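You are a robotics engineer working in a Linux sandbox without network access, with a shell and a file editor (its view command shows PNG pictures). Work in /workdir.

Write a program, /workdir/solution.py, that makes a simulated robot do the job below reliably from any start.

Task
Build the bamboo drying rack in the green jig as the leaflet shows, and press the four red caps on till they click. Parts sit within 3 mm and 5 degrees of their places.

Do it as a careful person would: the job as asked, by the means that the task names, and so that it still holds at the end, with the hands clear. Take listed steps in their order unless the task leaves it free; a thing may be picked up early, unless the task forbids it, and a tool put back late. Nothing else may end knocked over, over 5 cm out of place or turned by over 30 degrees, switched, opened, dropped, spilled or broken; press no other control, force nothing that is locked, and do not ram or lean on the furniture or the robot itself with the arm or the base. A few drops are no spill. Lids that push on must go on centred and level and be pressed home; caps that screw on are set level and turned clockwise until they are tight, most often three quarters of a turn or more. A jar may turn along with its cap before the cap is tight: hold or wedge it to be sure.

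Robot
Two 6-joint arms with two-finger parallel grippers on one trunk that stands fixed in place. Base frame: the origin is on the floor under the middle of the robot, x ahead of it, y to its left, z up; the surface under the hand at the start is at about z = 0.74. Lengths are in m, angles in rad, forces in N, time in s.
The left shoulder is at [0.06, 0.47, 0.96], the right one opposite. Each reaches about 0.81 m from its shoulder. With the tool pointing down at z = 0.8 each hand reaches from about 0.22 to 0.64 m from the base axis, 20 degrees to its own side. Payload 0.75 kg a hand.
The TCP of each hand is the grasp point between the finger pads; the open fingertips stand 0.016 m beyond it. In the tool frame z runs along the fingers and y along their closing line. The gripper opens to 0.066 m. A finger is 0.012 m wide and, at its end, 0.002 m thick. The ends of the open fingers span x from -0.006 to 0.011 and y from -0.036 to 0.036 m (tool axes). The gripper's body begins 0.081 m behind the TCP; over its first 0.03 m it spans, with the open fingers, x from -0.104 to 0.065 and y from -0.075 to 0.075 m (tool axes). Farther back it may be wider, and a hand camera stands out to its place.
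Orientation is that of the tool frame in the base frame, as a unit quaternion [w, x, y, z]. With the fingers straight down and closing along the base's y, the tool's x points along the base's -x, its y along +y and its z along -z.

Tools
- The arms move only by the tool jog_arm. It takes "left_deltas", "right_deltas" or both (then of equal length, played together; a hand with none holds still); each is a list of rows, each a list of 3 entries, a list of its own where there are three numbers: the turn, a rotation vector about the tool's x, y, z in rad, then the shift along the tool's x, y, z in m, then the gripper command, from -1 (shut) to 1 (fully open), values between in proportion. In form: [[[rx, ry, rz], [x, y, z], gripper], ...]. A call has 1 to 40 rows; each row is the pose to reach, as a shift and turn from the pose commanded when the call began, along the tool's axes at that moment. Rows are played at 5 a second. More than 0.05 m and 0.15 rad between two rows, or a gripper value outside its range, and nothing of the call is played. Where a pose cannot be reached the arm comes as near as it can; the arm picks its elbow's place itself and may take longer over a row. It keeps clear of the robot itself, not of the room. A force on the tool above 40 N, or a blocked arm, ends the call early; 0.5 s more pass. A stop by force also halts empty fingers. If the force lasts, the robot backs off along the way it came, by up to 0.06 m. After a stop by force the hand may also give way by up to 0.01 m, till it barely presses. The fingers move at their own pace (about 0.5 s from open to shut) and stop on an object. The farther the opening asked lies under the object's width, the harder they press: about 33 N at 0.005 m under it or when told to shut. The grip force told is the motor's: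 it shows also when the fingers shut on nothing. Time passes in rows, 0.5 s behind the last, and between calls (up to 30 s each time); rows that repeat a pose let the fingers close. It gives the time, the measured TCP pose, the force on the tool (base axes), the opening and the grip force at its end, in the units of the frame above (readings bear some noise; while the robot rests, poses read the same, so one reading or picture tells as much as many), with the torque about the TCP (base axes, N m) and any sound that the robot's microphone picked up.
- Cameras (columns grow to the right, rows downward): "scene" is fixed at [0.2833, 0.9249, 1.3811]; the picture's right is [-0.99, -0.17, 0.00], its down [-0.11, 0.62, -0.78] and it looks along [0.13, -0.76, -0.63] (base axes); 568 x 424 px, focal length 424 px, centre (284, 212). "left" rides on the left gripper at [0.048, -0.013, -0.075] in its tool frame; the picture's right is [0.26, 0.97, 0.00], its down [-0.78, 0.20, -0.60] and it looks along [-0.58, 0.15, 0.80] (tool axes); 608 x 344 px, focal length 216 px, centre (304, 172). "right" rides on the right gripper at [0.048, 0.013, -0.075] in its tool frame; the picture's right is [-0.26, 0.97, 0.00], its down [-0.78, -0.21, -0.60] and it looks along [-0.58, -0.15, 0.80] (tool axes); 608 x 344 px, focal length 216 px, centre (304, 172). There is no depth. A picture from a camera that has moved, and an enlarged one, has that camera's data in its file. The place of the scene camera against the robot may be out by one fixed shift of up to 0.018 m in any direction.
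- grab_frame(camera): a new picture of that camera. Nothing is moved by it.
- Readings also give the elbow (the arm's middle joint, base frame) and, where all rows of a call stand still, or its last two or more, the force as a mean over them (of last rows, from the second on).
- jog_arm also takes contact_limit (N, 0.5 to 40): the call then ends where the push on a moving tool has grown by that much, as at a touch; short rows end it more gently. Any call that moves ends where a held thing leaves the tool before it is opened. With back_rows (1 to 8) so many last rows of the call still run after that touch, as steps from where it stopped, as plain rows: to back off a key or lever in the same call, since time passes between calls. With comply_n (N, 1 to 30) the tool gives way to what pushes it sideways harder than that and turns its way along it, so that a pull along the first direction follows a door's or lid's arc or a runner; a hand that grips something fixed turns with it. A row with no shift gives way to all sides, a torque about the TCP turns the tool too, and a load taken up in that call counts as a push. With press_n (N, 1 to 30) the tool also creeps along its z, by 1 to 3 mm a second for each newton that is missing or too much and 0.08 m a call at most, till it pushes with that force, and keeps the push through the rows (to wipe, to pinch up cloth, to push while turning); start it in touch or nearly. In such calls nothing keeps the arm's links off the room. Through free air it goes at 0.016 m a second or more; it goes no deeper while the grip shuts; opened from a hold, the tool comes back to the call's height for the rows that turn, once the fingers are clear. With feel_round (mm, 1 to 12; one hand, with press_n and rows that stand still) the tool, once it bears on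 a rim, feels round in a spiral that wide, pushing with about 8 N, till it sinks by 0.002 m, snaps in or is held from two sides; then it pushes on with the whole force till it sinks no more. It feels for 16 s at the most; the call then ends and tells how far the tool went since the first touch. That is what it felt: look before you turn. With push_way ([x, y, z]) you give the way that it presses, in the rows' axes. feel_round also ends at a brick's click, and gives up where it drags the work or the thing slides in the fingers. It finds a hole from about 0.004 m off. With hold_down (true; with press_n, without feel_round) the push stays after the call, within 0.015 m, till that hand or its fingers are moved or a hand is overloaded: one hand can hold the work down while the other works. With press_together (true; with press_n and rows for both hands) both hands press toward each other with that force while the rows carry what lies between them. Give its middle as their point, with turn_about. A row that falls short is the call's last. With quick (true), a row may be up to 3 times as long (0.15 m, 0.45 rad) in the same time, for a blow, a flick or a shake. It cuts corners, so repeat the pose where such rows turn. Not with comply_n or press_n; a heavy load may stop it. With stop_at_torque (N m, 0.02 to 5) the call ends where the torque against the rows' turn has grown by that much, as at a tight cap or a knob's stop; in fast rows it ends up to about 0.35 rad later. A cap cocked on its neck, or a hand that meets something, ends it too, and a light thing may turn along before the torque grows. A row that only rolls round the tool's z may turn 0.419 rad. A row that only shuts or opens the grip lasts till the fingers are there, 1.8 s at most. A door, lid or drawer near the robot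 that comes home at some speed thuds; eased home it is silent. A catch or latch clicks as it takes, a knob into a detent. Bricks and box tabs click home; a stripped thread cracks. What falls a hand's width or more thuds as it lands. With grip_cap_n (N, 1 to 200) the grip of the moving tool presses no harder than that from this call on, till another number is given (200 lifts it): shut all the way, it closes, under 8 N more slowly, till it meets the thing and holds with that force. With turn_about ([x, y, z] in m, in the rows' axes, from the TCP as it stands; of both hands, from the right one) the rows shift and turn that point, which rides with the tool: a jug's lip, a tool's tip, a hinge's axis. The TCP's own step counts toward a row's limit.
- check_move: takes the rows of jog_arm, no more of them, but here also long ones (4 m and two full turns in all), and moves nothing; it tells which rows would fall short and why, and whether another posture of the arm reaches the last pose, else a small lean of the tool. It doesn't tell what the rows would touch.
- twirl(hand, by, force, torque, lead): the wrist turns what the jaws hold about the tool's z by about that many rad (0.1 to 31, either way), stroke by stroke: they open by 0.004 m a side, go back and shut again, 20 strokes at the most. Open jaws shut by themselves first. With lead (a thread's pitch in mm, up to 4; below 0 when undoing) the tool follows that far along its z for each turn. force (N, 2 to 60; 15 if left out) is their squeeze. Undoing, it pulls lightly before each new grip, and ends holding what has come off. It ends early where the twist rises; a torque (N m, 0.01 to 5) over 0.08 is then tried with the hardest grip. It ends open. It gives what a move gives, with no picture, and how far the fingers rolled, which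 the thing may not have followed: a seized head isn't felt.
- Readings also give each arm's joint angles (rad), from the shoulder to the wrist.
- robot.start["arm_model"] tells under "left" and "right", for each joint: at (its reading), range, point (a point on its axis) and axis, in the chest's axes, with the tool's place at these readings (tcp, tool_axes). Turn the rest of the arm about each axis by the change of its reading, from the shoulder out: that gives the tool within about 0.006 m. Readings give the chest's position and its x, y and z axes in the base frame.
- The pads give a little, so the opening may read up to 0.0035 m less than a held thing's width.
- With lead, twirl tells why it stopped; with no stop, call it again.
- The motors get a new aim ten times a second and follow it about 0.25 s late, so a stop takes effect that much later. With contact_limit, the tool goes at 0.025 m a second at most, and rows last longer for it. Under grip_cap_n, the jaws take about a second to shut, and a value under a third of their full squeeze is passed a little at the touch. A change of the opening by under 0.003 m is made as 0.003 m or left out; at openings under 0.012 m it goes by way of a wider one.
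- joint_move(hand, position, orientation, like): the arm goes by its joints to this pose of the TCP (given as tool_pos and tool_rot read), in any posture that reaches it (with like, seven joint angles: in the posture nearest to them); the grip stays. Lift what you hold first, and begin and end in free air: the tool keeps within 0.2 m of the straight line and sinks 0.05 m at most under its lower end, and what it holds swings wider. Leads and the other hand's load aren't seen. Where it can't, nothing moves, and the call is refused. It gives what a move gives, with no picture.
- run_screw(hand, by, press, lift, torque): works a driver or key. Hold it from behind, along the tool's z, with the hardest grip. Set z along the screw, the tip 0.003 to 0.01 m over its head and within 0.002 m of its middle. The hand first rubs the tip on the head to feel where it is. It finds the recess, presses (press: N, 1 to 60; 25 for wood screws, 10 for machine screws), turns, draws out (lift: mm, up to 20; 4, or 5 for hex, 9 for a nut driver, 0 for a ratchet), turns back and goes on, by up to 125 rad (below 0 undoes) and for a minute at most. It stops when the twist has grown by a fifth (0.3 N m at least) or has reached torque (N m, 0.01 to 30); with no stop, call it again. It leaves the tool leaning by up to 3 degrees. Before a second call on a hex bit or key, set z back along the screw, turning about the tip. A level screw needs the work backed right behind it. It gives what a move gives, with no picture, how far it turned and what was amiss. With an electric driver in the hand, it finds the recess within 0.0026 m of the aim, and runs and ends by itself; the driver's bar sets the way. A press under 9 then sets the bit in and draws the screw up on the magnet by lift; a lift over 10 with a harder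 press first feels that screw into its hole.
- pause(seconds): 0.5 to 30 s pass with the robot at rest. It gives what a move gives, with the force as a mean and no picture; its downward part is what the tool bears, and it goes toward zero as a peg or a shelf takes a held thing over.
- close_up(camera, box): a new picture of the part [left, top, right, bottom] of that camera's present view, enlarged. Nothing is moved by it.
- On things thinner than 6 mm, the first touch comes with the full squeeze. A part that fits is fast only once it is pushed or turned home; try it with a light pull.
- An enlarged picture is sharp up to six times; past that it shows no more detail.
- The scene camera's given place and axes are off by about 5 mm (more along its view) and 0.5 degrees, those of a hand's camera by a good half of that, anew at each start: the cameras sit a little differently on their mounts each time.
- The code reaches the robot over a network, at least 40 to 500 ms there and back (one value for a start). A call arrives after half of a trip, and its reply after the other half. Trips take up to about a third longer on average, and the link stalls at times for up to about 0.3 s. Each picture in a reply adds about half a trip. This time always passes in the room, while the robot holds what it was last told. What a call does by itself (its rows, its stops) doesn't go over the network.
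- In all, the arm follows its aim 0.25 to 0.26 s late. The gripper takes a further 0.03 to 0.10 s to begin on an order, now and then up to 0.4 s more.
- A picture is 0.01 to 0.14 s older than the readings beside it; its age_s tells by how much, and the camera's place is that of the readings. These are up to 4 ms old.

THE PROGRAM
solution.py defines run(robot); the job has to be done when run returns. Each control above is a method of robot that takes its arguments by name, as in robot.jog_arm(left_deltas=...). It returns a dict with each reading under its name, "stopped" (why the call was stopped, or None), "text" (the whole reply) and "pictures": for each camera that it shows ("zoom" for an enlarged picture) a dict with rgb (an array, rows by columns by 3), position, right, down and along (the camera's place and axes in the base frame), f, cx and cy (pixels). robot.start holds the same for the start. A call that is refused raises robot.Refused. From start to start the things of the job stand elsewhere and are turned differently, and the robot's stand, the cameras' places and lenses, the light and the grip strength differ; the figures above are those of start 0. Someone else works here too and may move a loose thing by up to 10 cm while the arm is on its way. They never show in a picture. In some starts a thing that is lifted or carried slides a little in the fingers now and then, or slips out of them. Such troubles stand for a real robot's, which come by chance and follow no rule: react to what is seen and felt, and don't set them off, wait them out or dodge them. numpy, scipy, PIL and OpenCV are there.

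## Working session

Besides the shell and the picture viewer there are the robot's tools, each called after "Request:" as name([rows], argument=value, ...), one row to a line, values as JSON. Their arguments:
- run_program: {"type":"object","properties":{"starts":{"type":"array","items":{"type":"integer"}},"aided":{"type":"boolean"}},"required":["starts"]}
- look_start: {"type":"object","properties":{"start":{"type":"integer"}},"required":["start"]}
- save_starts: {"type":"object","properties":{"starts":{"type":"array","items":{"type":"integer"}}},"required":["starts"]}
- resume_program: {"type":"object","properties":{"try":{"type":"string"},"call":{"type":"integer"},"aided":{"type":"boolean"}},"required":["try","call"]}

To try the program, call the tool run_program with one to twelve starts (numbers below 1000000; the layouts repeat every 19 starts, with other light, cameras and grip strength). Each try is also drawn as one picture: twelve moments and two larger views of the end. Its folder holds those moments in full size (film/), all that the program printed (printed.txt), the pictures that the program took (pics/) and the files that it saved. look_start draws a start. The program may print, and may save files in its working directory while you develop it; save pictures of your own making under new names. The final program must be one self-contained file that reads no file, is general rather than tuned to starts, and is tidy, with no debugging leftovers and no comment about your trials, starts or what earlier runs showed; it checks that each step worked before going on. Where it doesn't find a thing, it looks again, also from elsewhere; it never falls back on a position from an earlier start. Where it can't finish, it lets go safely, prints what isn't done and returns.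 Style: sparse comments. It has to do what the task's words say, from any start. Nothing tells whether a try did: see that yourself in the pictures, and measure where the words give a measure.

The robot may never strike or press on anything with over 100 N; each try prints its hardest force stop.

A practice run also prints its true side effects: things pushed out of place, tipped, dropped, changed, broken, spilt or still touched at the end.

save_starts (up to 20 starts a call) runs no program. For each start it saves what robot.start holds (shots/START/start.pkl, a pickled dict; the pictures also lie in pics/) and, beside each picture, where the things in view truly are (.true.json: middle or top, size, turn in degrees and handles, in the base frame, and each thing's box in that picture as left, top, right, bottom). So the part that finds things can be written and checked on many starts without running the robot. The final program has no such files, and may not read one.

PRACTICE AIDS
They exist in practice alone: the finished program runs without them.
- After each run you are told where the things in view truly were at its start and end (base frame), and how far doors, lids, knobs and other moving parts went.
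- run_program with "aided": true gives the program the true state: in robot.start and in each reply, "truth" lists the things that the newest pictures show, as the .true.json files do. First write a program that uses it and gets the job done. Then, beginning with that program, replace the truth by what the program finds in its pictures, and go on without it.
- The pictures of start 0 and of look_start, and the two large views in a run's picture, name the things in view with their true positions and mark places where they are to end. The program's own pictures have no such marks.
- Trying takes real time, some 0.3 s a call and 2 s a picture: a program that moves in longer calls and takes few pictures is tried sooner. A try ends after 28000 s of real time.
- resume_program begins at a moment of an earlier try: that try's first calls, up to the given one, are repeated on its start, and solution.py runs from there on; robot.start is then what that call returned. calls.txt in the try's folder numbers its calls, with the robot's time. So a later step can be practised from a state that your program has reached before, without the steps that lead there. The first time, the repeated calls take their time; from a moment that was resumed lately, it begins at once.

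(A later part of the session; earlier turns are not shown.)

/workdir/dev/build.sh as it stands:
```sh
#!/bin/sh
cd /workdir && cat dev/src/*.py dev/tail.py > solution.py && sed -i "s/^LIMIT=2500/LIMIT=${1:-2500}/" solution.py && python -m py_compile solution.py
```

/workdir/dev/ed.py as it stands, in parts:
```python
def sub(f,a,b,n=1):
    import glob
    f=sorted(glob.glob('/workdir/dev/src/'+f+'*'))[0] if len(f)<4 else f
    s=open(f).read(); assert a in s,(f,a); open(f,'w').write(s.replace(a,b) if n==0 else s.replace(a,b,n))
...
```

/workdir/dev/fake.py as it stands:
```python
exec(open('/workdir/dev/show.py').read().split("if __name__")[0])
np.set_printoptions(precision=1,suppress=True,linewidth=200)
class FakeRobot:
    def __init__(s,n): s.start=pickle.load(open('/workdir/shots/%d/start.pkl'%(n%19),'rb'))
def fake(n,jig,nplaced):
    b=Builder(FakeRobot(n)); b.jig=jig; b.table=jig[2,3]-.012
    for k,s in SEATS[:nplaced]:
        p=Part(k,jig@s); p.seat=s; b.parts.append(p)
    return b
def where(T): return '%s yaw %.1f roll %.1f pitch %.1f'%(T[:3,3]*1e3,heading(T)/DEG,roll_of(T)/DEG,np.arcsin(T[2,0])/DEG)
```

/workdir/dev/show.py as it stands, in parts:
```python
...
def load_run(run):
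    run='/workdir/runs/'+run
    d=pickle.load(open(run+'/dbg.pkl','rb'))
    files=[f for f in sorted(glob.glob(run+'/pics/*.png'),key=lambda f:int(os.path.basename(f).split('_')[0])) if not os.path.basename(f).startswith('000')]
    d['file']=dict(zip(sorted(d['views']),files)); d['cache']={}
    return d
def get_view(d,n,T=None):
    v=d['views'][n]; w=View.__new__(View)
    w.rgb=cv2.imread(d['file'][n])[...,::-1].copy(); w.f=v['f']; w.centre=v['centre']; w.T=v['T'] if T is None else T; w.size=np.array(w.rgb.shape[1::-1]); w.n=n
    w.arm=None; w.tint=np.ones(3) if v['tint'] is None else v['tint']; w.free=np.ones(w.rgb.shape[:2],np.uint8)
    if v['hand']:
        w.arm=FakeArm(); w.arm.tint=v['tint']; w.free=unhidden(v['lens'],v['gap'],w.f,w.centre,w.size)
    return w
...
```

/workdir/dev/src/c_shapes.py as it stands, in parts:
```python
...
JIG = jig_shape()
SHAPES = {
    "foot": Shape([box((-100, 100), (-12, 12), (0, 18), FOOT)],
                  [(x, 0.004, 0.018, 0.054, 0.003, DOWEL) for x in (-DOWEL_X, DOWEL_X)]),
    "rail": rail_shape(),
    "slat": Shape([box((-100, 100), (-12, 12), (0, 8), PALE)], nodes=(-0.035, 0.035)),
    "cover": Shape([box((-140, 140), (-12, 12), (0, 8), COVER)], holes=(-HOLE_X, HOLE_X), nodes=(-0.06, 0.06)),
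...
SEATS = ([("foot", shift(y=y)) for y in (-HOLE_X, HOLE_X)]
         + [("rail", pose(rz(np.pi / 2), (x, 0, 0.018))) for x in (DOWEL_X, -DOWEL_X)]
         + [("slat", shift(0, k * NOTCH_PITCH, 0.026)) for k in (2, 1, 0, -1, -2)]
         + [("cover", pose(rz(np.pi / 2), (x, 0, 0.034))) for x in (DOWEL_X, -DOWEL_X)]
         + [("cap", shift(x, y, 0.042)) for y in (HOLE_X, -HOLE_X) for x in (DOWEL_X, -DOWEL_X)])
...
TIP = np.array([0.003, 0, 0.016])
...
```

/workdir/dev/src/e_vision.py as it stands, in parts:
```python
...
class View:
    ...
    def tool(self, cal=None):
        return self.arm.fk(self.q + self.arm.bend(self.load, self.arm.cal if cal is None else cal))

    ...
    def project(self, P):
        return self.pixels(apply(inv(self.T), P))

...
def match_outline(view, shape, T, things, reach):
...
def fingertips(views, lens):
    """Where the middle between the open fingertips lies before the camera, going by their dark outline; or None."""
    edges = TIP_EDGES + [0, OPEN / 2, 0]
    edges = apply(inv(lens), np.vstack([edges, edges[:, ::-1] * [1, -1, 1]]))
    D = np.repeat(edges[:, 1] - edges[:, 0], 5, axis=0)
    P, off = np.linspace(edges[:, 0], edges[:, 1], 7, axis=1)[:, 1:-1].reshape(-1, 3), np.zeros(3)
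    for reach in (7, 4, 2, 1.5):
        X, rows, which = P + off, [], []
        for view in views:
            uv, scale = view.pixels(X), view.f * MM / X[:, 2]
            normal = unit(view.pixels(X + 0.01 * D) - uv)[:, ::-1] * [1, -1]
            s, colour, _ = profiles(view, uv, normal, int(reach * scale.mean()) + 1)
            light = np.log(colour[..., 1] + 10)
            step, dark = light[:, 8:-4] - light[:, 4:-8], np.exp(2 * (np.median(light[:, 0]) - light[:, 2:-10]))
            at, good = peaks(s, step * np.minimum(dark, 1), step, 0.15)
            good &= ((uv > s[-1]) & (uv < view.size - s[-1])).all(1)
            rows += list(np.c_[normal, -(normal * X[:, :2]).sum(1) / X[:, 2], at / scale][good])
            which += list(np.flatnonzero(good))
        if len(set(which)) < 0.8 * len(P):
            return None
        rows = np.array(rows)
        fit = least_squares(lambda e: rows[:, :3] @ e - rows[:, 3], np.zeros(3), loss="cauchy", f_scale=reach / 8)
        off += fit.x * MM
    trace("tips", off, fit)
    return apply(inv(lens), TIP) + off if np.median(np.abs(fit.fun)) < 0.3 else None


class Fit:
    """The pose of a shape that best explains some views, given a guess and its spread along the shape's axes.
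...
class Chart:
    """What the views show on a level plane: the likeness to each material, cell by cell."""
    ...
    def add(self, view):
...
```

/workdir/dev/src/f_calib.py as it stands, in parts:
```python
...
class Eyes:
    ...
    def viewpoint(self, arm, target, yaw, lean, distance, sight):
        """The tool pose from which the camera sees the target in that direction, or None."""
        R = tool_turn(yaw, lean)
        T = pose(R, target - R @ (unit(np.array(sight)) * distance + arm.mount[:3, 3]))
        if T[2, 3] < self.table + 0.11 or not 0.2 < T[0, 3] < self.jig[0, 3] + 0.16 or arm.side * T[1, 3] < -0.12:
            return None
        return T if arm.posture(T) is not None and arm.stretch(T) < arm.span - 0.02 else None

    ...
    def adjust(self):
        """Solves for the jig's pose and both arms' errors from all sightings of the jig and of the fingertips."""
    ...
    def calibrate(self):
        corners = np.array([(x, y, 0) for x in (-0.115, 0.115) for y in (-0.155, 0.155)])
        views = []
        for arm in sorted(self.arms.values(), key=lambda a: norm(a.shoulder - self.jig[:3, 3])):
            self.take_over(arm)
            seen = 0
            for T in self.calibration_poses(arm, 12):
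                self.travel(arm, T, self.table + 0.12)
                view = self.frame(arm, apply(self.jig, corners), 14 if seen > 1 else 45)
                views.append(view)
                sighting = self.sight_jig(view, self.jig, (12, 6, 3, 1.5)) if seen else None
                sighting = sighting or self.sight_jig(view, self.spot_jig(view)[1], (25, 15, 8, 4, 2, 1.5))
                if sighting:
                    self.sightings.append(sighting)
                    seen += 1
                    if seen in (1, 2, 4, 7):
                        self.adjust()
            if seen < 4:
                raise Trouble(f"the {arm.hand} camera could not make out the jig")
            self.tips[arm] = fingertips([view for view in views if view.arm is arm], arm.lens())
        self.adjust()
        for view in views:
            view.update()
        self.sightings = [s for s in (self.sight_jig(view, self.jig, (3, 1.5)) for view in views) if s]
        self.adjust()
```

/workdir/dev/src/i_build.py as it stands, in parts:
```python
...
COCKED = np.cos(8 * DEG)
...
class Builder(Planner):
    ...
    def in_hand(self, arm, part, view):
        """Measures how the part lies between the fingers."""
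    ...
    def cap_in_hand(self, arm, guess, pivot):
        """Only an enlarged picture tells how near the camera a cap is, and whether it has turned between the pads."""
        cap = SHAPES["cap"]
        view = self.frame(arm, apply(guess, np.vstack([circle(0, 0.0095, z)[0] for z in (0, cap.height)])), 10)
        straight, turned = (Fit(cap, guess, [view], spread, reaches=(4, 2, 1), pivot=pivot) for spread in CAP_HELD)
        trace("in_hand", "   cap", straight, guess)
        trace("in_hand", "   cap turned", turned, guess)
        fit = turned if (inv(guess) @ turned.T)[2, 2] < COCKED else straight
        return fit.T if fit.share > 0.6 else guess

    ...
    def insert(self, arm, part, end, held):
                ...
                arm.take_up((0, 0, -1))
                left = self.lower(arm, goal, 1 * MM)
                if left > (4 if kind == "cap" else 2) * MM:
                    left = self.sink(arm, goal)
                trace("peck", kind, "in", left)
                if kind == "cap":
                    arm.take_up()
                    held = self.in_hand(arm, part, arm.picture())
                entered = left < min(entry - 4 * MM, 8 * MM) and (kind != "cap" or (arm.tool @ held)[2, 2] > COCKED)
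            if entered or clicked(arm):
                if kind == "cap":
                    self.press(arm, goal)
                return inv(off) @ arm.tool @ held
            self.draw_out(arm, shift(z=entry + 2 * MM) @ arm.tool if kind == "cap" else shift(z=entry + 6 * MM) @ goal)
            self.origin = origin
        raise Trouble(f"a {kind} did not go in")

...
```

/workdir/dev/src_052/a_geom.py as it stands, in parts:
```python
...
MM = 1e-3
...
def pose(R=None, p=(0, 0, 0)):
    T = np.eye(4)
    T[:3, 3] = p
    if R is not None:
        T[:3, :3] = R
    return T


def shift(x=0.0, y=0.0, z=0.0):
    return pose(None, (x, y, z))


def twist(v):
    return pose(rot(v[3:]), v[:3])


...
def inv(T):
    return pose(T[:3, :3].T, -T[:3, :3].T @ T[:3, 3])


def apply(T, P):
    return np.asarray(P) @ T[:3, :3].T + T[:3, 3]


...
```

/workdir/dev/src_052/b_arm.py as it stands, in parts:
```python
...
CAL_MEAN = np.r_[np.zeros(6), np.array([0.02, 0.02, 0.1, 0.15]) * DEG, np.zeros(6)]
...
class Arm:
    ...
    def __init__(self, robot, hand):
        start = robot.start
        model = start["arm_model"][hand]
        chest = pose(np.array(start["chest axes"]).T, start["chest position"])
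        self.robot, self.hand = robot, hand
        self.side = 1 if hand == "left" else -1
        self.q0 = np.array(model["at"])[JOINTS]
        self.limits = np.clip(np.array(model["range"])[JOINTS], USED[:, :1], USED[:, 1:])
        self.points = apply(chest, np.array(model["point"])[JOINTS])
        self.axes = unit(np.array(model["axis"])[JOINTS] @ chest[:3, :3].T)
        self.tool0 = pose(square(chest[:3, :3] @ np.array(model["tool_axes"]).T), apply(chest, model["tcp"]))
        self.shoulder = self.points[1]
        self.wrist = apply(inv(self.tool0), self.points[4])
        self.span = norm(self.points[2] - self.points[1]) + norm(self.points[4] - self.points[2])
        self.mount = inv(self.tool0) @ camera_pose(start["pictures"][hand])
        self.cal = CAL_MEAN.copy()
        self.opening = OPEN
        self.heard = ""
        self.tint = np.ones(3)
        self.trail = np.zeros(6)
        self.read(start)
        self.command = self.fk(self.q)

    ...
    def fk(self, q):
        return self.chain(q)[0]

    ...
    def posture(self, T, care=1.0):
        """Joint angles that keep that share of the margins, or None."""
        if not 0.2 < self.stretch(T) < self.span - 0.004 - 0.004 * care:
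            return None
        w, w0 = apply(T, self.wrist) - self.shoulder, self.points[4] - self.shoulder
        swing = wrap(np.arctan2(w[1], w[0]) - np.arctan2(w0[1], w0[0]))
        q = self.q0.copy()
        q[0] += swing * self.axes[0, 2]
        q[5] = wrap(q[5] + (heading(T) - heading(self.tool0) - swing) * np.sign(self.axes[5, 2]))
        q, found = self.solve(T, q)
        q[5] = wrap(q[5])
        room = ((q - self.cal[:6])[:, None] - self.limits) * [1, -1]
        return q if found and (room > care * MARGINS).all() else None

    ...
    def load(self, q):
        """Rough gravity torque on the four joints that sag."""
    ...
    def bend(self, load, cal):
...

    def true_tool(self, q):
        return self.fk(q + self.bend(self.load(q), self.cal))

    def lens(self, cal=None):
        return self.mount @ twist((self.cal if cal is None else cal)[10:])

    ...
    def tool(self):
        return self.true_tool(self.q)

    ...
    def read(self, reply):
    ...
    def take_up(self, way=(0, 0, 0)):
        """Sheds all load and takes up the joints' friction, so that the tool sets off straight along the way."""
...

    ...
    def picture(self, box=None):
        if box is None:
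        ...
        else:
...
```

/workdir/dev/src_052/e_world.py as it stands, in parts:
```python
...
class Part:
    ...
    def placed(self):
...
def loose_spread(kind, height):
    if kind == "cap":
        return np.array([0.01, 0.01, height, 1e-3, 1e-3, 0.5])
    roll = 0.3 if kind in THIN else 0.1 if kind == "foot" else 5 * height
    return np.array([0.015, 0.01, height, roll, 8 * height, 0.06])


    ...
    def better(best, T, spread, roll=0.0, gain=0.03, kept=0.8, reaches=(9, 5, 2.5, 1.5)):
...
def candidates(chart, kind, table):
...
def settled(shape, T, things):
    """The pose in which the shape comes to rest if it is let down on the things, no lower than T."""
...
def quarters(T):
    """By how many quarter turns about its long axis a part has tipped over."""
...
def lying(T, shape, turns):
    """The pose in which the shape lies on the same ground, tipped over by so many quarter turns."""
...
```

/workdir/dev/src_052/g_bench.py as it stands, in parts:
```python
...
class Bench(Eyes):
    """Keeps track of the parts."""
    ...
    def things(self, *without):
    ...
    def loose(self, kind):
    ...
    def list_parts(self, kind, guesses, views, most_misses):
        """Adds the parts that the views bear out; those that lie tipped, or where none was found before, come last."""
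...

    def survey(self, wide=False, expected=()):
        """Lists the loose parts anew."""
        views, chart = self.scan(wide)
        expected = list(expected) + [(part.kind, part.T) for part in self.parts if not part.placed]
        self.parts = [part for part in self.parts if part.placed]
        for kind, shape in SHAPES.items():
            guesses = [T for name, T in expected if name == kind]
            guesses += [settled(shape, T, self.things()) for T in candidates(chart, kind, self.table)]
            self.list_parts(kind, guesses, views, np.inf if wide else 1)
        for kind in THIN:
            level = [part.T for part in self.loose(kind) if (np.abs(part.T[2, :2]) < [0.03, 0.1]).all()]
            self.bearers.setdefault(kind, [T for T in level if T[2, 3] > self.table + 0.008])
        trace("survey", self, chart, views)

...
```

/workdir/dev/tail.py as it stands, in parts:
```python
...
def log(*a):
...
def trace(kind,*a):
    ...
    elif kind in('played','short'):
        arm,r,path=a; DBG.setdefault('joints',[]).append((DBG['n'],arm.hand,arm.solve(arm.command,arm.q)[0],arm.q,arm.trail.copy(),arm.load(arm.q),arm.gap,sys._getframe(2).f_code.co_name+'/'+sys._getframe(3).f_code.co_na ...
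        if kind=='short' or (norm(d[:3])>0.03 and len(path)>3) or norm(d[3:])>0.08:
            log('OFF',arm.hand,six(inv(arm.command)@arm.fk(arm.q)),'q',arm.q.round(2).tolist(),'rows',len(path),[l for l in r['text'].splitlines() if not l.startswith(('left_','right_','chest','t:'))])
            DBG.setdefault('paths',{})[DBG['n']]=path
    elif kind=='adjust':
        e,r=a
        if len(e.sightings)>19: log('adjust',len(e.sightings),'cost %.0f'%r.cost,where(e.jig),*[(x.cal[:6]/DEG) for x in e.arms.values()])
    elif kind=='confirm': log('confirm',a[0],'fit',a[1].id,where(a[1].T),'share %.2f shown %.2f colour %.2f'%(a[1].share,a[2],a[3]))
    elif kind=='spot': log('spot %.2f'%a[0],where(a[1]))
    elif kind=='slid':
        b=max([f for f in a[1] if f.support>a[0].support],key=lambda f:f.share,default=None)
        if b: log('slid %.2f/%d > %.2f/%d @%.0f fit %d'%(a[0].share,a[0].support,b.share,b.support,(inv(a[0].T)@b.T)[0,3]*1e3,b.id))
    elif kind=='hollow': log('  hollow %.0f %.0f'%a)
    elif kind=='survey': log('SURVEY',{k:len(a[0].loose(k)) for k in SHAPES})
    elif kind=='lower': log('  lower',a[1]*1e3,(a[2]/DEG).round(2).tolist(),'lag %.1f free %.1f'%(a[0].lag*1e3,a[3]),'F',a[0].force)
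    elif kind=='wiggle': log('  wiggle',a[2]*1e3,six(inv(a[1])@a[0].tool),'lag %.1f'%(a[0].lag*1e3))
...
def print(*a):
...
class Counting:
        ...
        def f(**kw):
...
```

```bash
cd /workdir; cp dev/src_052/f_calib.py dev/src/f_calib.py; python - <<'E'
exec(open('dev/ed.py').read())
V='/workdir/dev/src/e_vision.py'
sub(V,'''    """Where the middle between the open fingertips lies before the camera, going by their dark outline; or None."""''','''    """How far the open fingertips lie off along the tool's axes, going by their dark outline; zero if unclear."""''')
sub(V,'''            return None
        rows = np.array(rows)''','''            return np.zeros(3)
        rows = np.array(rows)''')
sub(V,'''    return apply(inv(lens), TIP) + off if np.median(np.abs(fit.fun)) < 0.3 else None''','''    return lens[:3, :3] @ off * (np.median(np.abs(fit.fun)) < 0.35)''')
sub(V,'''        return self.arm.fk(self.q + self.arm.bend(self.load, self.arm.cal if cal is None else cal))''','''        return self.arm.fk(self.q + self.arm.bend(self.load, self.arm.cal if cal is None else cal)) @ self.arm.fingers''')
sub('b_','''        self.cal = CAL_MEAN.copy()
''','''        self.cal = CAL_MEAN.copy()
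        self.fingers = np.eye(4)
''')
sub('b_','''        """Joint angles that keep that share of the margins, or None."""
''','''        """Joint angles that keep that share of the margins, or None."""
        T = T @ inv(self.fingers)
''')
sub('b_','''    def true_tool(self, q):
        return self.fk(q + self.bend(self.load(q), self.cal))

''','')
sub('b_','''        return self.true_tool(self.q)''','''        return self.fk(self.q + self.bend(self.load(self.q), self.cal)) @ self.fingers''')
sub('b_','''        return self.mount @ twist(''','''        return inv(self.fingers) @ self.mount @ twist(''')
sub('f_','''for view in views) if s]
        self.adjust()
''','''for view in views) if s]
        self.adjust()
        for arm in self.arms.values():
            arm.fingers = arm.fingers @ shift(*fingertips([view for view in views if view.arm is arm], arm.lens()))
''')
s=open('dev/tail.py').read()
s=s.replace("    elif kind=='confirm':","    elif kind=='tips': log('tips',a[0]*1e3,len(a[1].fun),'%.2f'%np.median(abs(a[1].fun)))\n    elif kind=='confirm':",1)
open('dev/tail.py','w').write(s)
E
grep -n "true_tool\|\.fk(" dev/src/*.py dev/tail.py dev/t_plan.py | cut -c1-140; cat dev/t_plan.py | head -60
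```

```text
dev/src/b_arm.py:42:        self.command = self.fk(self.q)
dev/src/b_arm.py:125:        return self.fk(self.q + self.bend(self.load(self.q), self.cal)) @ self.fingers
dev/src/b_arm.py:130:        return self.fk(self.q)[2, 3] - self.command[2, 3]
dev/src/b_arm.py:158:            astray = norm(rotvec(self.command[:3, :3].T @ self.fk(self.q)[:3, :3])) > 0.3
dev/src/b_arm.py:161:                self.command = self.fk(self.q)
dev/src/b_arm.py:171:        return self.fk(q), q
dev/src/b_arm.py:220:        self.glide(self.fk(self.q + self.trail + np.sign(turns) * self.friction()), (0.5, 1, 1))
dev/src/e_vision.py:36:        return self.arm.fk(self.q + self.arm.bend(self.load, self.arm.cal if cal is None else cal)) @ self.arm.finger
dev/tail.py:29:        arm,r,path=a; DBG.setdefault('joints',[]).append((DBG['n'],arm.hand,arm.solve(arm.command,arm.q)[0],arm.q,arm.trail.c
dev/tail.py:31:            log('OFF',arm.hand,six(inv(arm.command)@arm.fk(arm.q)),'q',arm.q.round(2).tolist(),'rows',len(path),[l for l in r
exec(open('/workdir/dev/fake.py').read())
import json,time
def layout(n):
    th={}
    for f in glob.glob('/workdir/shots/%d/pics/*.true.json'%n):
        for t in json.load(open(f))['things']: th[(t['name'],tuple(t['centre']))]=t
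    cr=[k[1] for k in th if k[0].startswith('red cracker')]
    c=np.array(cr[0][:2] if cr else (.36,-.425))
    return pose(None,np.r_[c+[.05,.54],.752]),[truth_pose(t) for t in th.values() if t['name'] in KIND],c
def run_layout(n,rng=None):
    jig,parts,cr=layout(n); b=fake(n,jig,0)
    b.parts=[Part(k,T) for k,T in parts]
    b.bearers={k:[p.T for p in b.loose(k) if p.T[2,3]>b.table+.01] for k in THIN}
    clutter=[p.T for p in b.parts if p.kind in THIN and p.T[2,3]>b.table+.004]
    class C:
        def __init__(s,corner,size,z,cell): s.c=RealChart(corner,size,z,cell); s.corner,s.cell=s.c.corner,cell
        def add(s,v): pass
        def evidence(s,*m):
            P=s.c.points; e=np.ones(P.shape[:2],np.float32)
            for T in clutter:
                L=np.abs(apply(inv(T),P)); e[(np.abs(L[...,0]-.065)<.012)&(L[...,1]<.022)]=-1
            e[(np.abs(P[...,0]-cr[0])<.1)&(P[...,1]<cr[1]+.04)]=-1
            return e
    globals()['Chart']=C; b.look_down=lambda *a,**k:None
    out=[]
    for part in b.loose('cap'):
        if not b.carry(part,part.T,variants('cap',part.T),later=True):
            way=b.detour(part,jig@SEATS[-1][1],0.0)
            out.append('fetch(%.2f,%.2f)'%tuple(part.T[:2,3])+('FAIL' if way is None else '%s%.0f'%(way.arm.hand[0],np.arccos(-way.grip[2,2])/DEG)))
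            if way: part.T=way.end; out.append('>(%.3f,%.3f)'%tuple(way.end[:2,3]))
    for kind,seat in SEATS:
        if not b.loose(kind): continue
        target=b.target(kind,seat); s=kind[:2]+':'
        for hop in range(4):
            way,part=b.choose(kind,target)
            if rng is not None and hop==0:
                for _ in range(20):
                    a=rng.uniform(0,6.3); T=shift(*rng.uniform(.03,.1)*np.array([np.cos(a),np.sin(a)]))@part.T; T[2,3]=b.table
                    if b.vacant(part,T,.01) and min(norm(T[:2,3]-r.shoulder[:2]) for r in b.arms.values())<.72: part.T=T; break
                way=b.direct(part,target)
            direct=way is not None
            way=way or b.detour(part,target,0.0)
            if way is None: s+='FAIL(%.2f,%.2f,%.0f)'%(*part.T[:2,3],heading(part.T)/DEG); part.T=target; break
            lean=np.arccos(-way.grip[2,2])/DEG
            s+=way.arm.hand[0]+('%.0f'%lean if lean>22 else '')+('d' if kind=='foot' and abs(way.grip[0,3])>.06 else '')+('!%.0f'%way.cost if way.cost>8 else '')
            part.T=way.end; s+='' if direct or not os.environ.get('V') else '>(%.2f,%.2f,%.0f)'%(*way.end[:2,3],heading(way.end)/DEG)
            if direct: break
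        else: s+='LOOP'; part.T=target
        part.seat=seat
        if len(s)>4 and (kind!='slat' or s not in('sl:rl',)) and s!='ca:rl': out.append(s)
    return ' '.join(out)
RealChart=Chart
rng=np.random.default_rng(int(sys.argv[1])) if int(sys.argv[1]) else None
for n in map(int,sys.argv[2:]):
    t=time.time(); print(n,run_layout(n,rng),'[%.0fs]'%(time.time()-t),flush=True)
```

```bash
cd /workdir; python dev/show.py 052_start1072 643 652 659; grep -n "candidate" dev/tail.py | cut -c1-200
```

```text
(no output)
```

View /workdir/pics/a.png

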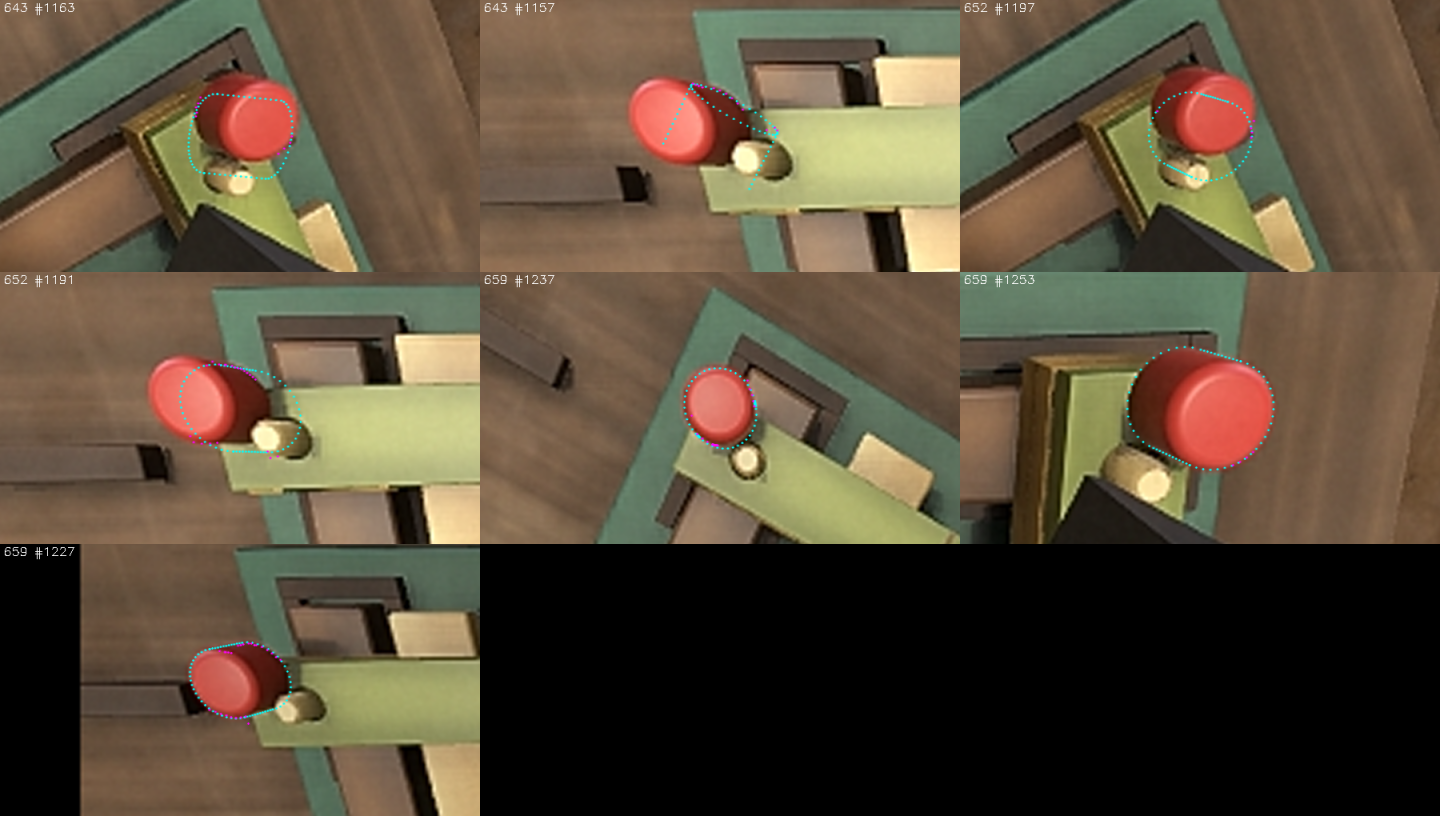

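```bash
cd /workdir; cat > /tmp/x.py <<'E'
import sys; __name__='x'
exec(open('/workdir/dev/show.py').read())
d=load_run('052_start1072'); f=d['fits'][659]
jig=pose(None,(.4138,.3162,.7507))
others=[(JIG,jig)]+[(SHAPES[k],jig@s) for k,s in SEATS[:-1]]
print(f['errors']*1e3, f['share'])
vs=[get_view(d,n,T) for n,T,_,_ in f['views']]
for v in vs:
    for oth in ([],others):
        P,uv,nrm,good=match_outline(v,SHAPES['cap'],f['T'],[(SHAPES['cap'],f['T'])]+oth,1.5*MM)
        print(v.n,len(P),good.sum(),(((uv-v.project(apply(f['T'],P)))*nrm).sum(1))[good].round(1))
g=Fit(SHAPES['cap'],f['T'],vs,loose_spread('cap',1.5*MM),others,(3,1.5,1.5),slack=MM); print(g.share,g.support,g.T[:3,3])
E
python /tmp/x.py; sed -n '/^class Shape/,/^JIG/p' dev/src/c_shapes.py
```

```text
[[  0.4452   0.0634  -0.0415 249.5681]
 [ -0.1791  -0.2957   0.0355   1.6883]
 [ -0.3462   0.1071  -0.0938  77.7328]] 0.38016528925619836
1237 66 65 [-0.2 -0.3 -0.5 -0.7 -1.1 -0.6 -0.6 -0.4 -0.3 -0.6 -2.5 -2.4 -0.6 -0.7  0.  -0.8 -0.8 -0.8 -0.8 -0.8 -0.8 -0.8 -0.8 -0.8 -0.7 -0.7 -0.7  0.1  0.1  0.1  0.2  0.2  0.2  0.2  0.2  0.2  0.2  0.2  0.2
 -0.6 -0.7 -0.6 -0.3 -0.4  0.  -0.1  0.   0.1  0.1  0.1  0.3  0.4  0.6  0.7  0.8  0.7  0.7  0.7  0.8  0.6  0.5  0.5  0.4  0.2  0.2]
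1237 60 59 [-0.2 -0.3 -0.5 -0.7 -1.1 -0.6 -2.5 -2.4 -0.7  0.  -0.8 -0.8 -0.8 -0.8 -0.8 -0.8 -0.8 -0.8 -0.8 -0.7 -0.7 -0.7 -0.1 -0.1 -0.1  0.2  0.2  0.2  0.2  0.2  0.2  0.2  0.2  0.2 -0.6 -0.7 -0.6 -0.3 -0.4
  0.  -0.1  0.   0.1  0.1  0.1  0.3  0.4  0.6  0.7  0.8  0.7  0.7  0.7  0.8  0.6  0.5  0.5  0.4  0.2]
1253 69 60 [ 0.1  1.   0.9 -0.2 -0.  -0.2 -0.4 -0.4 -0.6 -0.8  0.1  0.4  0.3  0.4  0.4 -1.4 -1.  -1.  -1.  -0.7 -0.5  0.3  0.8  1.1  1.1  1.  -0.5 -0.3  0.   0.2  0.4 -0.  -0.   0.1  0.1 -0.9 -0.8 -0.4 -0.5
 -0.4 -0.4 -0.3 -0.2 -0.1 -0.1  0.1  0.3  0.3  0.3  0.5  0.5  0.5  0.5  0.5  0.6  0.7  0.5  0.3  0.1  0.1]
1253 54 46 [ 1.   0.9 -0.2 -0.  -0.4 -0.6 -0.8 -0.7 -0.5  0.3  0.8  1.1  1.1  1.  -0.5 -0.3  0.   0.2  0.4 -0.  -0.   0.1  0.1 -0.8 -0.4 -0.5 -0.4 -0.3 -0.2 -0.1 -0.1  0.1  0.3  0.3  0.3  0.5  0.5  0.5  0.5
  0.5  0.6  0.7  0.5  0.3  0.1  0.1]
1227 70 61 [-0.5 -0.5 -0.3  0.4  0.2  0.  -0.2 -0.   0.   0.1  0.1  0.  -0.3 -0.3 -0.2 -0.1  0.1  0.3  0.4  0.5 -1.1 -0.8 -0.1  0.2  0.4 -1.3 -1.1 -1.1 -1.2 -1.  -0.9 -0.8 -0.8 -1.9 -2.   0.4  0.5  0.6  0.5
  0.5  0.3  0.3  0.2  0.3  0.1  0.2  0.4  0.4  0.3  0.3  0.3  0.3 -0.2 -0.6 -0.9 -1.1 -1.6 -1.2 -1.1 -1.2 -1.9]
1227 61 59 [-0.5 -0.5 -0.3  0.4  0.2 -0.   0.   0.1  0.  -0.3 -0.3 -0.2 -0.1  0.1  0.3  0.4  0.5 -1.1 -0.8 -0.1  0.2  0.4  1.3  1.1  1.1 -1.1 -1.2 -1.  -0.9 -0.8 -0.8 -1.9 -2.   0.4  0.5  0.6  0.5  0.5  0.3
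  0.3  0.2  0.3  0.1  0.2  0.4  0.4  0.3  0.3  0.3  0.3 -0.2 -0.6 -0.9 -1.1 -1.6 -1.2 -1.1 -1.2 -1.9]
0.8932584269662921 159 [0.3314 0.1819 0.7926]
class Shape:
    """Boxes and upright pins (x, radius, bottom, top, rounding, material), with the origin under their middle."""

    def __init__(self, boxes=(), pins=(), holes=(), nodes=(), step=3 * MM):
        self.pins = pins
        self.lo, self.hi, self.materials = (np.array([b[k] for b in boxes]) for k in range(3))
        if boxes:
            self.length, self.height = 2 * self.hi[:, 0].max(), self.hi[:, 2].max()
            self.material = boxes[0][2]
        else:
            self.length, self.height, self.material = 2 * pins[0][1], pins[0][3], pins[0][5]
        edges = [self.box_edge(lo, hi, axis, a, b, step)
                 for lo, hi, _ in boxes for axis in range(3) for a in (0, 1) for b in (0, 1)]
        edges += [circle(x, r, z0, 40) for x, r, z0, *_ in pins if not boxes]
        self.edges = [np.vstack(e) for e in zip(*edges)]
        ends = [(x + s * r, s * r, z) for x, r, z0, z1, _, _ in pins for s, z in ((-1, z0), (1, z1))]
        ends = np.array(ends + [corner for b in boxes for corner in b[:2]])
        self.bounds = np.array([ends.min(0), ends.max(0)])
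        self.core = np.array([(x, y, min(self.height, 0.018) - 0.001) for y in (-0.004, 0.004)
                              for x in np.linspace(-0.5, 0.5, 20) * (self.length - 0.012)])
        self.pegs = np.array([(x, 0, z) for x, _, z0, z1, _, _ in pins if boxes
                              for z in np.linspace(z0 + 0.015, z1 - 0.004, 4)]).reshape(-1, 3)
        across = np.linspace(-9 * MM, 9 * MM, 10)
        self.holes = [circle(x, 4.8 * MM, self.height) for x in holes]
        self.nodes = [(np.c_[x + 0 * across, across, self.height + 0 * across], np.tile([0.0, 1, 0], (10, 1)))
                      for x in nodes]

    @staticmethod
    def box_edge(lo, hi, axis, a, b, step):
        size = hi[axis] - lo[axis]
        n = max(2, int(size / (step if size > 0.03 else step / 1.5)))
        P = np.empty((n, 3))
        P[:, axis] = lo[axis] + size * (np.arange(n) + 0.5) / n
        P[:, (axis + 1) % 3] = (lo, hi)[a][(axis + 1) % 3]
        P[:, (axis + 2) % 3] = (lo, hi)[b][(axis + 2) % 3]
        return P, np.tile(np.eye(3)[axis], (n, 1))

    def outline(self, eye):
        """Edge points with their directions, as seen from the eye."""
        edges = [self.edges]
        for x, r, z0, z1, rounding, _ in self.pins:
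            to_eye = eye - [x, 0, z1 - rounding]
            slant = np.arccos(min(1, r / norm(to_eye[:2])))
            turns = np.arctan2(to_eye[1], to_eye[0]) + np.linspace(slant, 2 * np.pi - slant, int(r / 0.00036))
            out = np.c_[np.cos(turns), np.sin(turns), 0 * turns]
            rise = np.linspace(z0 + MM, z1 - rounding, 12)[:, None] * [0, 0, 1] + [x, 0, 0]
            edges += [(rise + r * side, np.tile([0.0, 0, 1], (len(rise), 1))) for side in out[[0, -1]]]
            away, above = out @ to_eye - (r - rounding), to_eye[2]
            up = np.arctan2(above, away) - np.arccos(np.minimum(rounding / np.hypot(away, above), 1))
            crest = out * (r - rounding + rounding * np.cos(up))[:, None] + [x, 0, z1 - rounding]
            crest[:, 2] += rounding * np.sin(up)
            edges.append((crest, unit(np.gradient(crest, axis=0))))
        return [np.vstack(e) for e in zip(*edges)]

    def may_hit(self, eye, rays):
        with np.errstate(divide="ignore", invalid="ignore"):
            a, b = (self.bounds[:, None] - eye) / rays
        return np.maximum(a, b).min(1) >= np.minimum(a, b).max(1)

    def cast(self, eye, rays, up):
        """Depth and material of the first hit of each ray, and whether that is a steep face, which lies in shade."""
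        depths, shaded, materials = [], [], list(self.materials)
        with np.errstate(divide="ignore", invalid="ignore"):
            if materials:
                a, b = (self.lo - eye) / rays[:, None], (self.hi - eye) / rays[:, None]
                entry = np.minimum(a, b)
                near, far = entry.max(2), np.maximum(a, b).min(2)
                depths = list(np.where((far >= near) & (near > 0), near, np.inf).T)
                shaded = list(np.take_along_axis(-np.sign(rays) * up < 0.55, entry.argmax(2), 1).T)
            for x, r, z0, z1, rounding, material in self.pins:
                depths.append(pin_depth(eye - [x, 0, z0], rays, r, z1 - z0, rounding))
                shaded.append(np.zeros(len(rays), bool))
                materials.append(material)
        first, each = np.argmin(depths, axis=0), np.arange(len(rays))
        return np.array(depths)[first, each], np.array(materials)[first], np.array(shaded)[first, each]

    def distance(self, P):
        """Signed distance of each point to the shape."""
        gaps = []
        if len(self.materials):
            d = np.maximum(self.lo - P[:, None], P[:, None] - self.hi)
            gaps = list((norm(np.maximum(d, 0), axis=2) + np.minimum(d.max(2), 0)).T)
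        for x, r, z0, z1, _, _ in self.pins:
            d = np.c_[np.hypot(P[:, 0] - x, P[:, 1]) - r, np.maximum(z0 - P[:, 2], P[:, 2] - z1)]
            gaps.append(norm(np.maximum(d, 0), axis=1) + np.minimum(d.max(1), 0))
        return np.min(gaps, axis=0)


def pin_depth(eye, rays, radius, height, rounding):
    a, b = (rays[:, :2] ** 2).sum(1), rays[:, :2] @ eye[:2]
    root = np.sqrt(b * b - a * (eye[:2] @ eye[:2] - radius ** 2))
    c, d = -eye[2] / rays[:, 2], (height - eye[2]) / rays[:, 2]
    near, far = np.maximum((-b - root) / a, np.minimum(c, d)), np.minimum((-b + root) / a, np.maximum(c, d))
    depth = np.where((far >= near) & (near > 0), near, np.inf)
    open_rays = np.flatnonzero(np.isfinite(depth))
    for _ in range(8):
        P = eye + rays[open_rays] * depth[open_rays, None]
        beyond = np.maximum(1 - (radius - rounding) / norm(P[:, :2], axis=1, keepdims=True), 0)
        out = np.c_[P[:, :2] * beyond, np.maximum(P[:, 2] - height + rounding, 0)]
        gap, closing = norm(out, axis=1) - rounding, -(unit(out) * rays[open_rays]).sum(1)
        depth[open_rays] += np.where(gap < 1e-6, 0, np.where(closing > 0, gap / closing, np.inf))
        open_rays = open_rays[(gap >= 1e-6) & (closing > 0)]
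    return depth


def jig_shape():
    boxes = [box((-114.7, 114.7), (-154.7, 154.7), (-12, 0), PLATE)]
    for s in (-1, 1):
        for y in (-122, 122):
            boxes.append(box((s * 100.8, s * 106.8), (y - 18.8, y + 18.8), (0, 6), WALL))
            boxes += [box((s * 45, s * 100.8), (y + t * 12.8, y + t * 18.8), (0, 6), WALL) for t in (-1, 1)]
    return Shape(boxes, step=4 * MM)


def rail_shape():
    edges = [-140] + [42 * k + s * 12.8 for k in range(-2, 3) for s in (-1, 1)] + [140]
    teeth = [box(edges[i:i + 2], (-12, 12), (8, 16), RAIL) for i in range(0, 12, 2)]
    return Shape([box((-140, 140), (-12, 12), (0, 8), RAIL)] + teeth, holes=(-HOLE_X, HOLE_X))


JIG = jig_shape()
```

```bash
cd /workdir; python - <<'E'
exec(open('dev/ed.py').read())
W='/workdir/dev/src/e_world.py'; V='/workdir/dev/src/e_vision.py'
sub(V,'''        return self.arm.fk(self.q + self.arm.bend(self.load, self.arm.cal if cal is None else cal)) @ self.arm.fingers''','''        arm = self.arm
        return arm.fk(self.q + arm.bend(self.load, arm.cal if cal is None else cal)) @ arm.fingers''')
sub(W,'''    if kind == "cap":
        upright = lying(guess, shape, 0)
''','''    if kind == "cap":
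        best = better(best, shift(*(best.T - guess)[:2, 3]) @ guess, level)
        upright = lying(guess, shape, 0)
''')
sub('g_','''            guesses += [settled(shape, T, self.things()) for T in candidates(chart, kind, self.table)]
''','''            guesses += [settled(shape, T, self.things()) for T in candidates(chart, kind, self.table)]
            guesses += self.caps_on_rack(views) if kind == "cap" and self.placed("slat") else []
''')
sub('g_','''    def survey(self, wide=False, expected=()):''','''    def caps_on_rack(self, views):
        chart = Chart(self.jig[:2, 3] - [0.13, 0.17], (0.26, 0.34), self.jig[2, 3] + 0.05, 0.003)
        for view in views:
            chart.add(view)
        rack = self.things(*self.placed("foot"))
        return [settled(SHAPES["cap"], T, rack) for T in candidates(chart, "cap", self.table)]

    def survey(self, wide=False, expected=()):''')
sub('i_','''        fit = turned if (inv(guess) @ turned.T)[2, 2] < COCKED else straight
''','''        fit = turned if (inv(guess) @ turned.T)[2, 2] < COCKED and turned.share > straight.share - 0.05 else straight
''')
sub('i_','''                if kind == "cap":
                    arm.take_up()
                    held = self.in_hand(arm, part, arm.picture())
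                entered = left < min(entry - 4 * MM, 8 * MM) and (kind != "cap" or (arm.tool @ held)[2, 2] > COCKED)
''','''                entered = left < min(entry - 4 * MM, 8 * MM)
                if kind == "cap":
                    arm.take_up()
                    held = self.in_hand(arm, part, arm.picture())
                    T = inv(seat) @ arm.tool @ held
                    entered = entered and T[2, 2] > COCKED and norm(T[:2, 3]) < 5 * MM
''')
E
cat > /tmp/x.py <<'E'
import sys; __name__='x'
exec(open('/workdir/dev/show.py').read())
d=load_run('052_start1072')
def trace(k,*a):
    if k=='candidate': print(k,a[0],a[1][:3,3],a[2])
    if k=='confirm': print(k,a[0],a[1].T[:3,3],quarters(a[1].T),a[1].share,a[2],a[3])
b=Bench.__new__(Bench); b.jig=pose(None,(.4138,.3162,.7507)); b.table=.7387; b.parts=[]; b.missed=[]
for k,s in SEATS[:-1]:
    p=Part(k,b.jig@s); p.seat=s; b.parts.append(p)
for lo,hi in ((1155,1180),(1181,1212)):
    views=[get_view(d,n) for n in d['views'] if lo<=n<=hi]
    g=b.caps_on_rack(views); print([x[:3,3] for x in g])
    b.list_parts('cap',g,views,1); print([p.T[:3,3] for p in b.loose('cap')]); b.parts=[p for p in b.parts if p.placed]
    b.list_parts('cap',[b.jig@SEATS[-1][1]],views,1); print([p.T[:3,3] for p in b.loose('cap')]); b.parts=[p for p in b.parts if p.placed]
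E
python /tmp/x.py; awk '/PECK cap in/{getline; while($0!~/seated cap/ && getline>0); print}' runs/04[58]*/log.txt runs/052*/log.txt | sed 's/.*\[ *//; s/\].*//' | awk '{printf "%.0f ", sqrt($1*$1+$2*$2)}'
```

```text
candidate cap [0.3378 0.4372 0.7387] 0.939090371131897
candidate cap [0.3318 0.1792 0.7387] 0.9246527552604675
candidate cap [0.4878 0.4372 0.7387] 0.9004251956939697
candidate cap [0.4908 0.1942 0.7387] 0.8856156468391418
[array([0.3378, 0.4372, 0.8107]), array([0.3318, 0.1792, 0.7927]), array([0.4878, 0.4372, 0.8107]), array([0.4908, 0.1942, 0.8107])]
confirm cap [0.3316 0.182  0.7929] 0 0.8956521739130435 1.0 0.9726731777191162
[array([0.3316, 0.182 , 0.7929])]
confirm cap [0.3316 0.182  0.7929] 0 0.9122807017543859 1.0 0.9725894927978516
[array([0.3316, 0.182 , 0.7929])]
candidate cap [0.3378 0.4372 0.7387] 0.935086190700531
candidate cap [0.4878 0.4372 0.7387] 0.9257920980453491
candidate cap [0.3318 0.1792 0.7387] 0.9142545461654663
candidate cap [0.4908 0.1942 0.7387] 0.8825296759605408
[array([0.3378, 0.4372, 0.8107]), array([0.4878, 0.4372, 0.8107]), array([0.3318, 0.1792, 0.7927]), array([0.4908, 0.1942, 0.8107])]
confirm cap [0.3316 0.182  0.7932] 0 0.8859649122807017 1.0 0.9721248149871826
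[array([0.3316, 0.182 , 0.7932])]
confirm cap [0.3316 0.182  0.7931] 0 0.8869565217391304 1.0 0.9722168922424317
[array([0.3316, 0.182 , 0.7931])]
2 2 3 3 1 1 1 2 2 2 1 2 1 2 1 1 2 1 2 2 1 1 0 2 1 1 2 1 1 2 2 4 2 3 2 2 3 2 1 2 4 3 1 1 1 3 2 2 0 1 2 1 1 1 1 1 1 2 1 1 2 2 0 1 2 1 1 2 1 1 1 2 1 1 1 2 2 1 1 1 1 1 3 3 2 
```

```bash
cd /workdir; nproc; (for g in "0 1 2 3 4" "5 6 7 8 9" "10 11 12 13 14" "15 16 17 18"; do python dev/t_plan.py 0 $g > /tmp/plan_$(echo $g | cut -d' ' -f1).txt 2>&1 & done; wait); cat /tmp/plan_{0,5,10,15}.txt
```

```text
2
0 sl:l30 sl:r25 ca:r25l ca:r25 [6s]
1 fo:r30 fo:l30dl sl:r30l sl:r30l sl:r25l sl:r40 ca:r25l ca:r25 [10s]
2 fo:r45dl sl:r25l sl:r25l sl:r25l ca:l25 ca:l35 ca:r40 ca:r25 [3s]
3 fo:l30 fo:r40dl sl:r30l sl:r30l sl:r25l sl:r35 ca:r25 [9s]
4 ca:l50 ca:r45 [2s]
5 fo:r30 fo:ldl sl:r30l sl:r30l sl:r25l sl:r35 ca:l35 ca:r25 ca:r35 [21s]
6 sl:l25 sl:rl25 sl:rl25 sl:r25 ca:l30 ca:r45l ca:r25 ca:r35 [6s]
7 fo:l25dl fo:r35dl sl:r30l sl:r30l sl:r25l sl:r35 ca:r45l ca:r25 [9s]
8 ca:l30 [3s]
9 fo:l30 fo:r35dl sl:l35 sl:r30l sl:r25l sl:r35 ca:r25 [4s]
10 fo:r40l sl:l25 sl:rl25 sl:rl30 sl:rl30 sl:r40 ca:r30l ca:r30 [6s]
11 fo:l25 sl:r30l sl:r25l sl:r25l sl:r35 ca:r30l ca:r25 [15s]
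12 fo:l25 sl:l35 sl:r30l sl:r30l sl:r35 ca:r35l ca:r25 [10s]
13 fo:l30dl fo:r25dl sl:r40 ca:r35l ca:r30 [9s]
14 fetch(0.55,0.02)l30 >(0.550,0.098) fo:l30 fo:r35l sl:r30l sl:r30l sl:r30l sl:r35 ca:r30 ca:r40 [6s]
15 fo:l35dl ca:l25 ca:l50 ca:r45 [3s]
16 fo:r40l sl:l25 sl:r25 ca:r40l ca:r25 ca:r25 [9s]
17 fo:l40l sl:rl25 ca:r35l [13s]
18 fetch(0.65,0.09)l40 >(0.600,0.123) fo:r35dl fo:l30dl sl:l25 sl:rl30 sl:rl30 sl:rl30 sl:rl30 ca:l25 ca:r40l ca:r40 [10s]
```

```bash
cd /workdir; dev/build.sh; python dev/final.py /tmp/final.py
```

```text
once: ['run'] [] []
2248 lines
```

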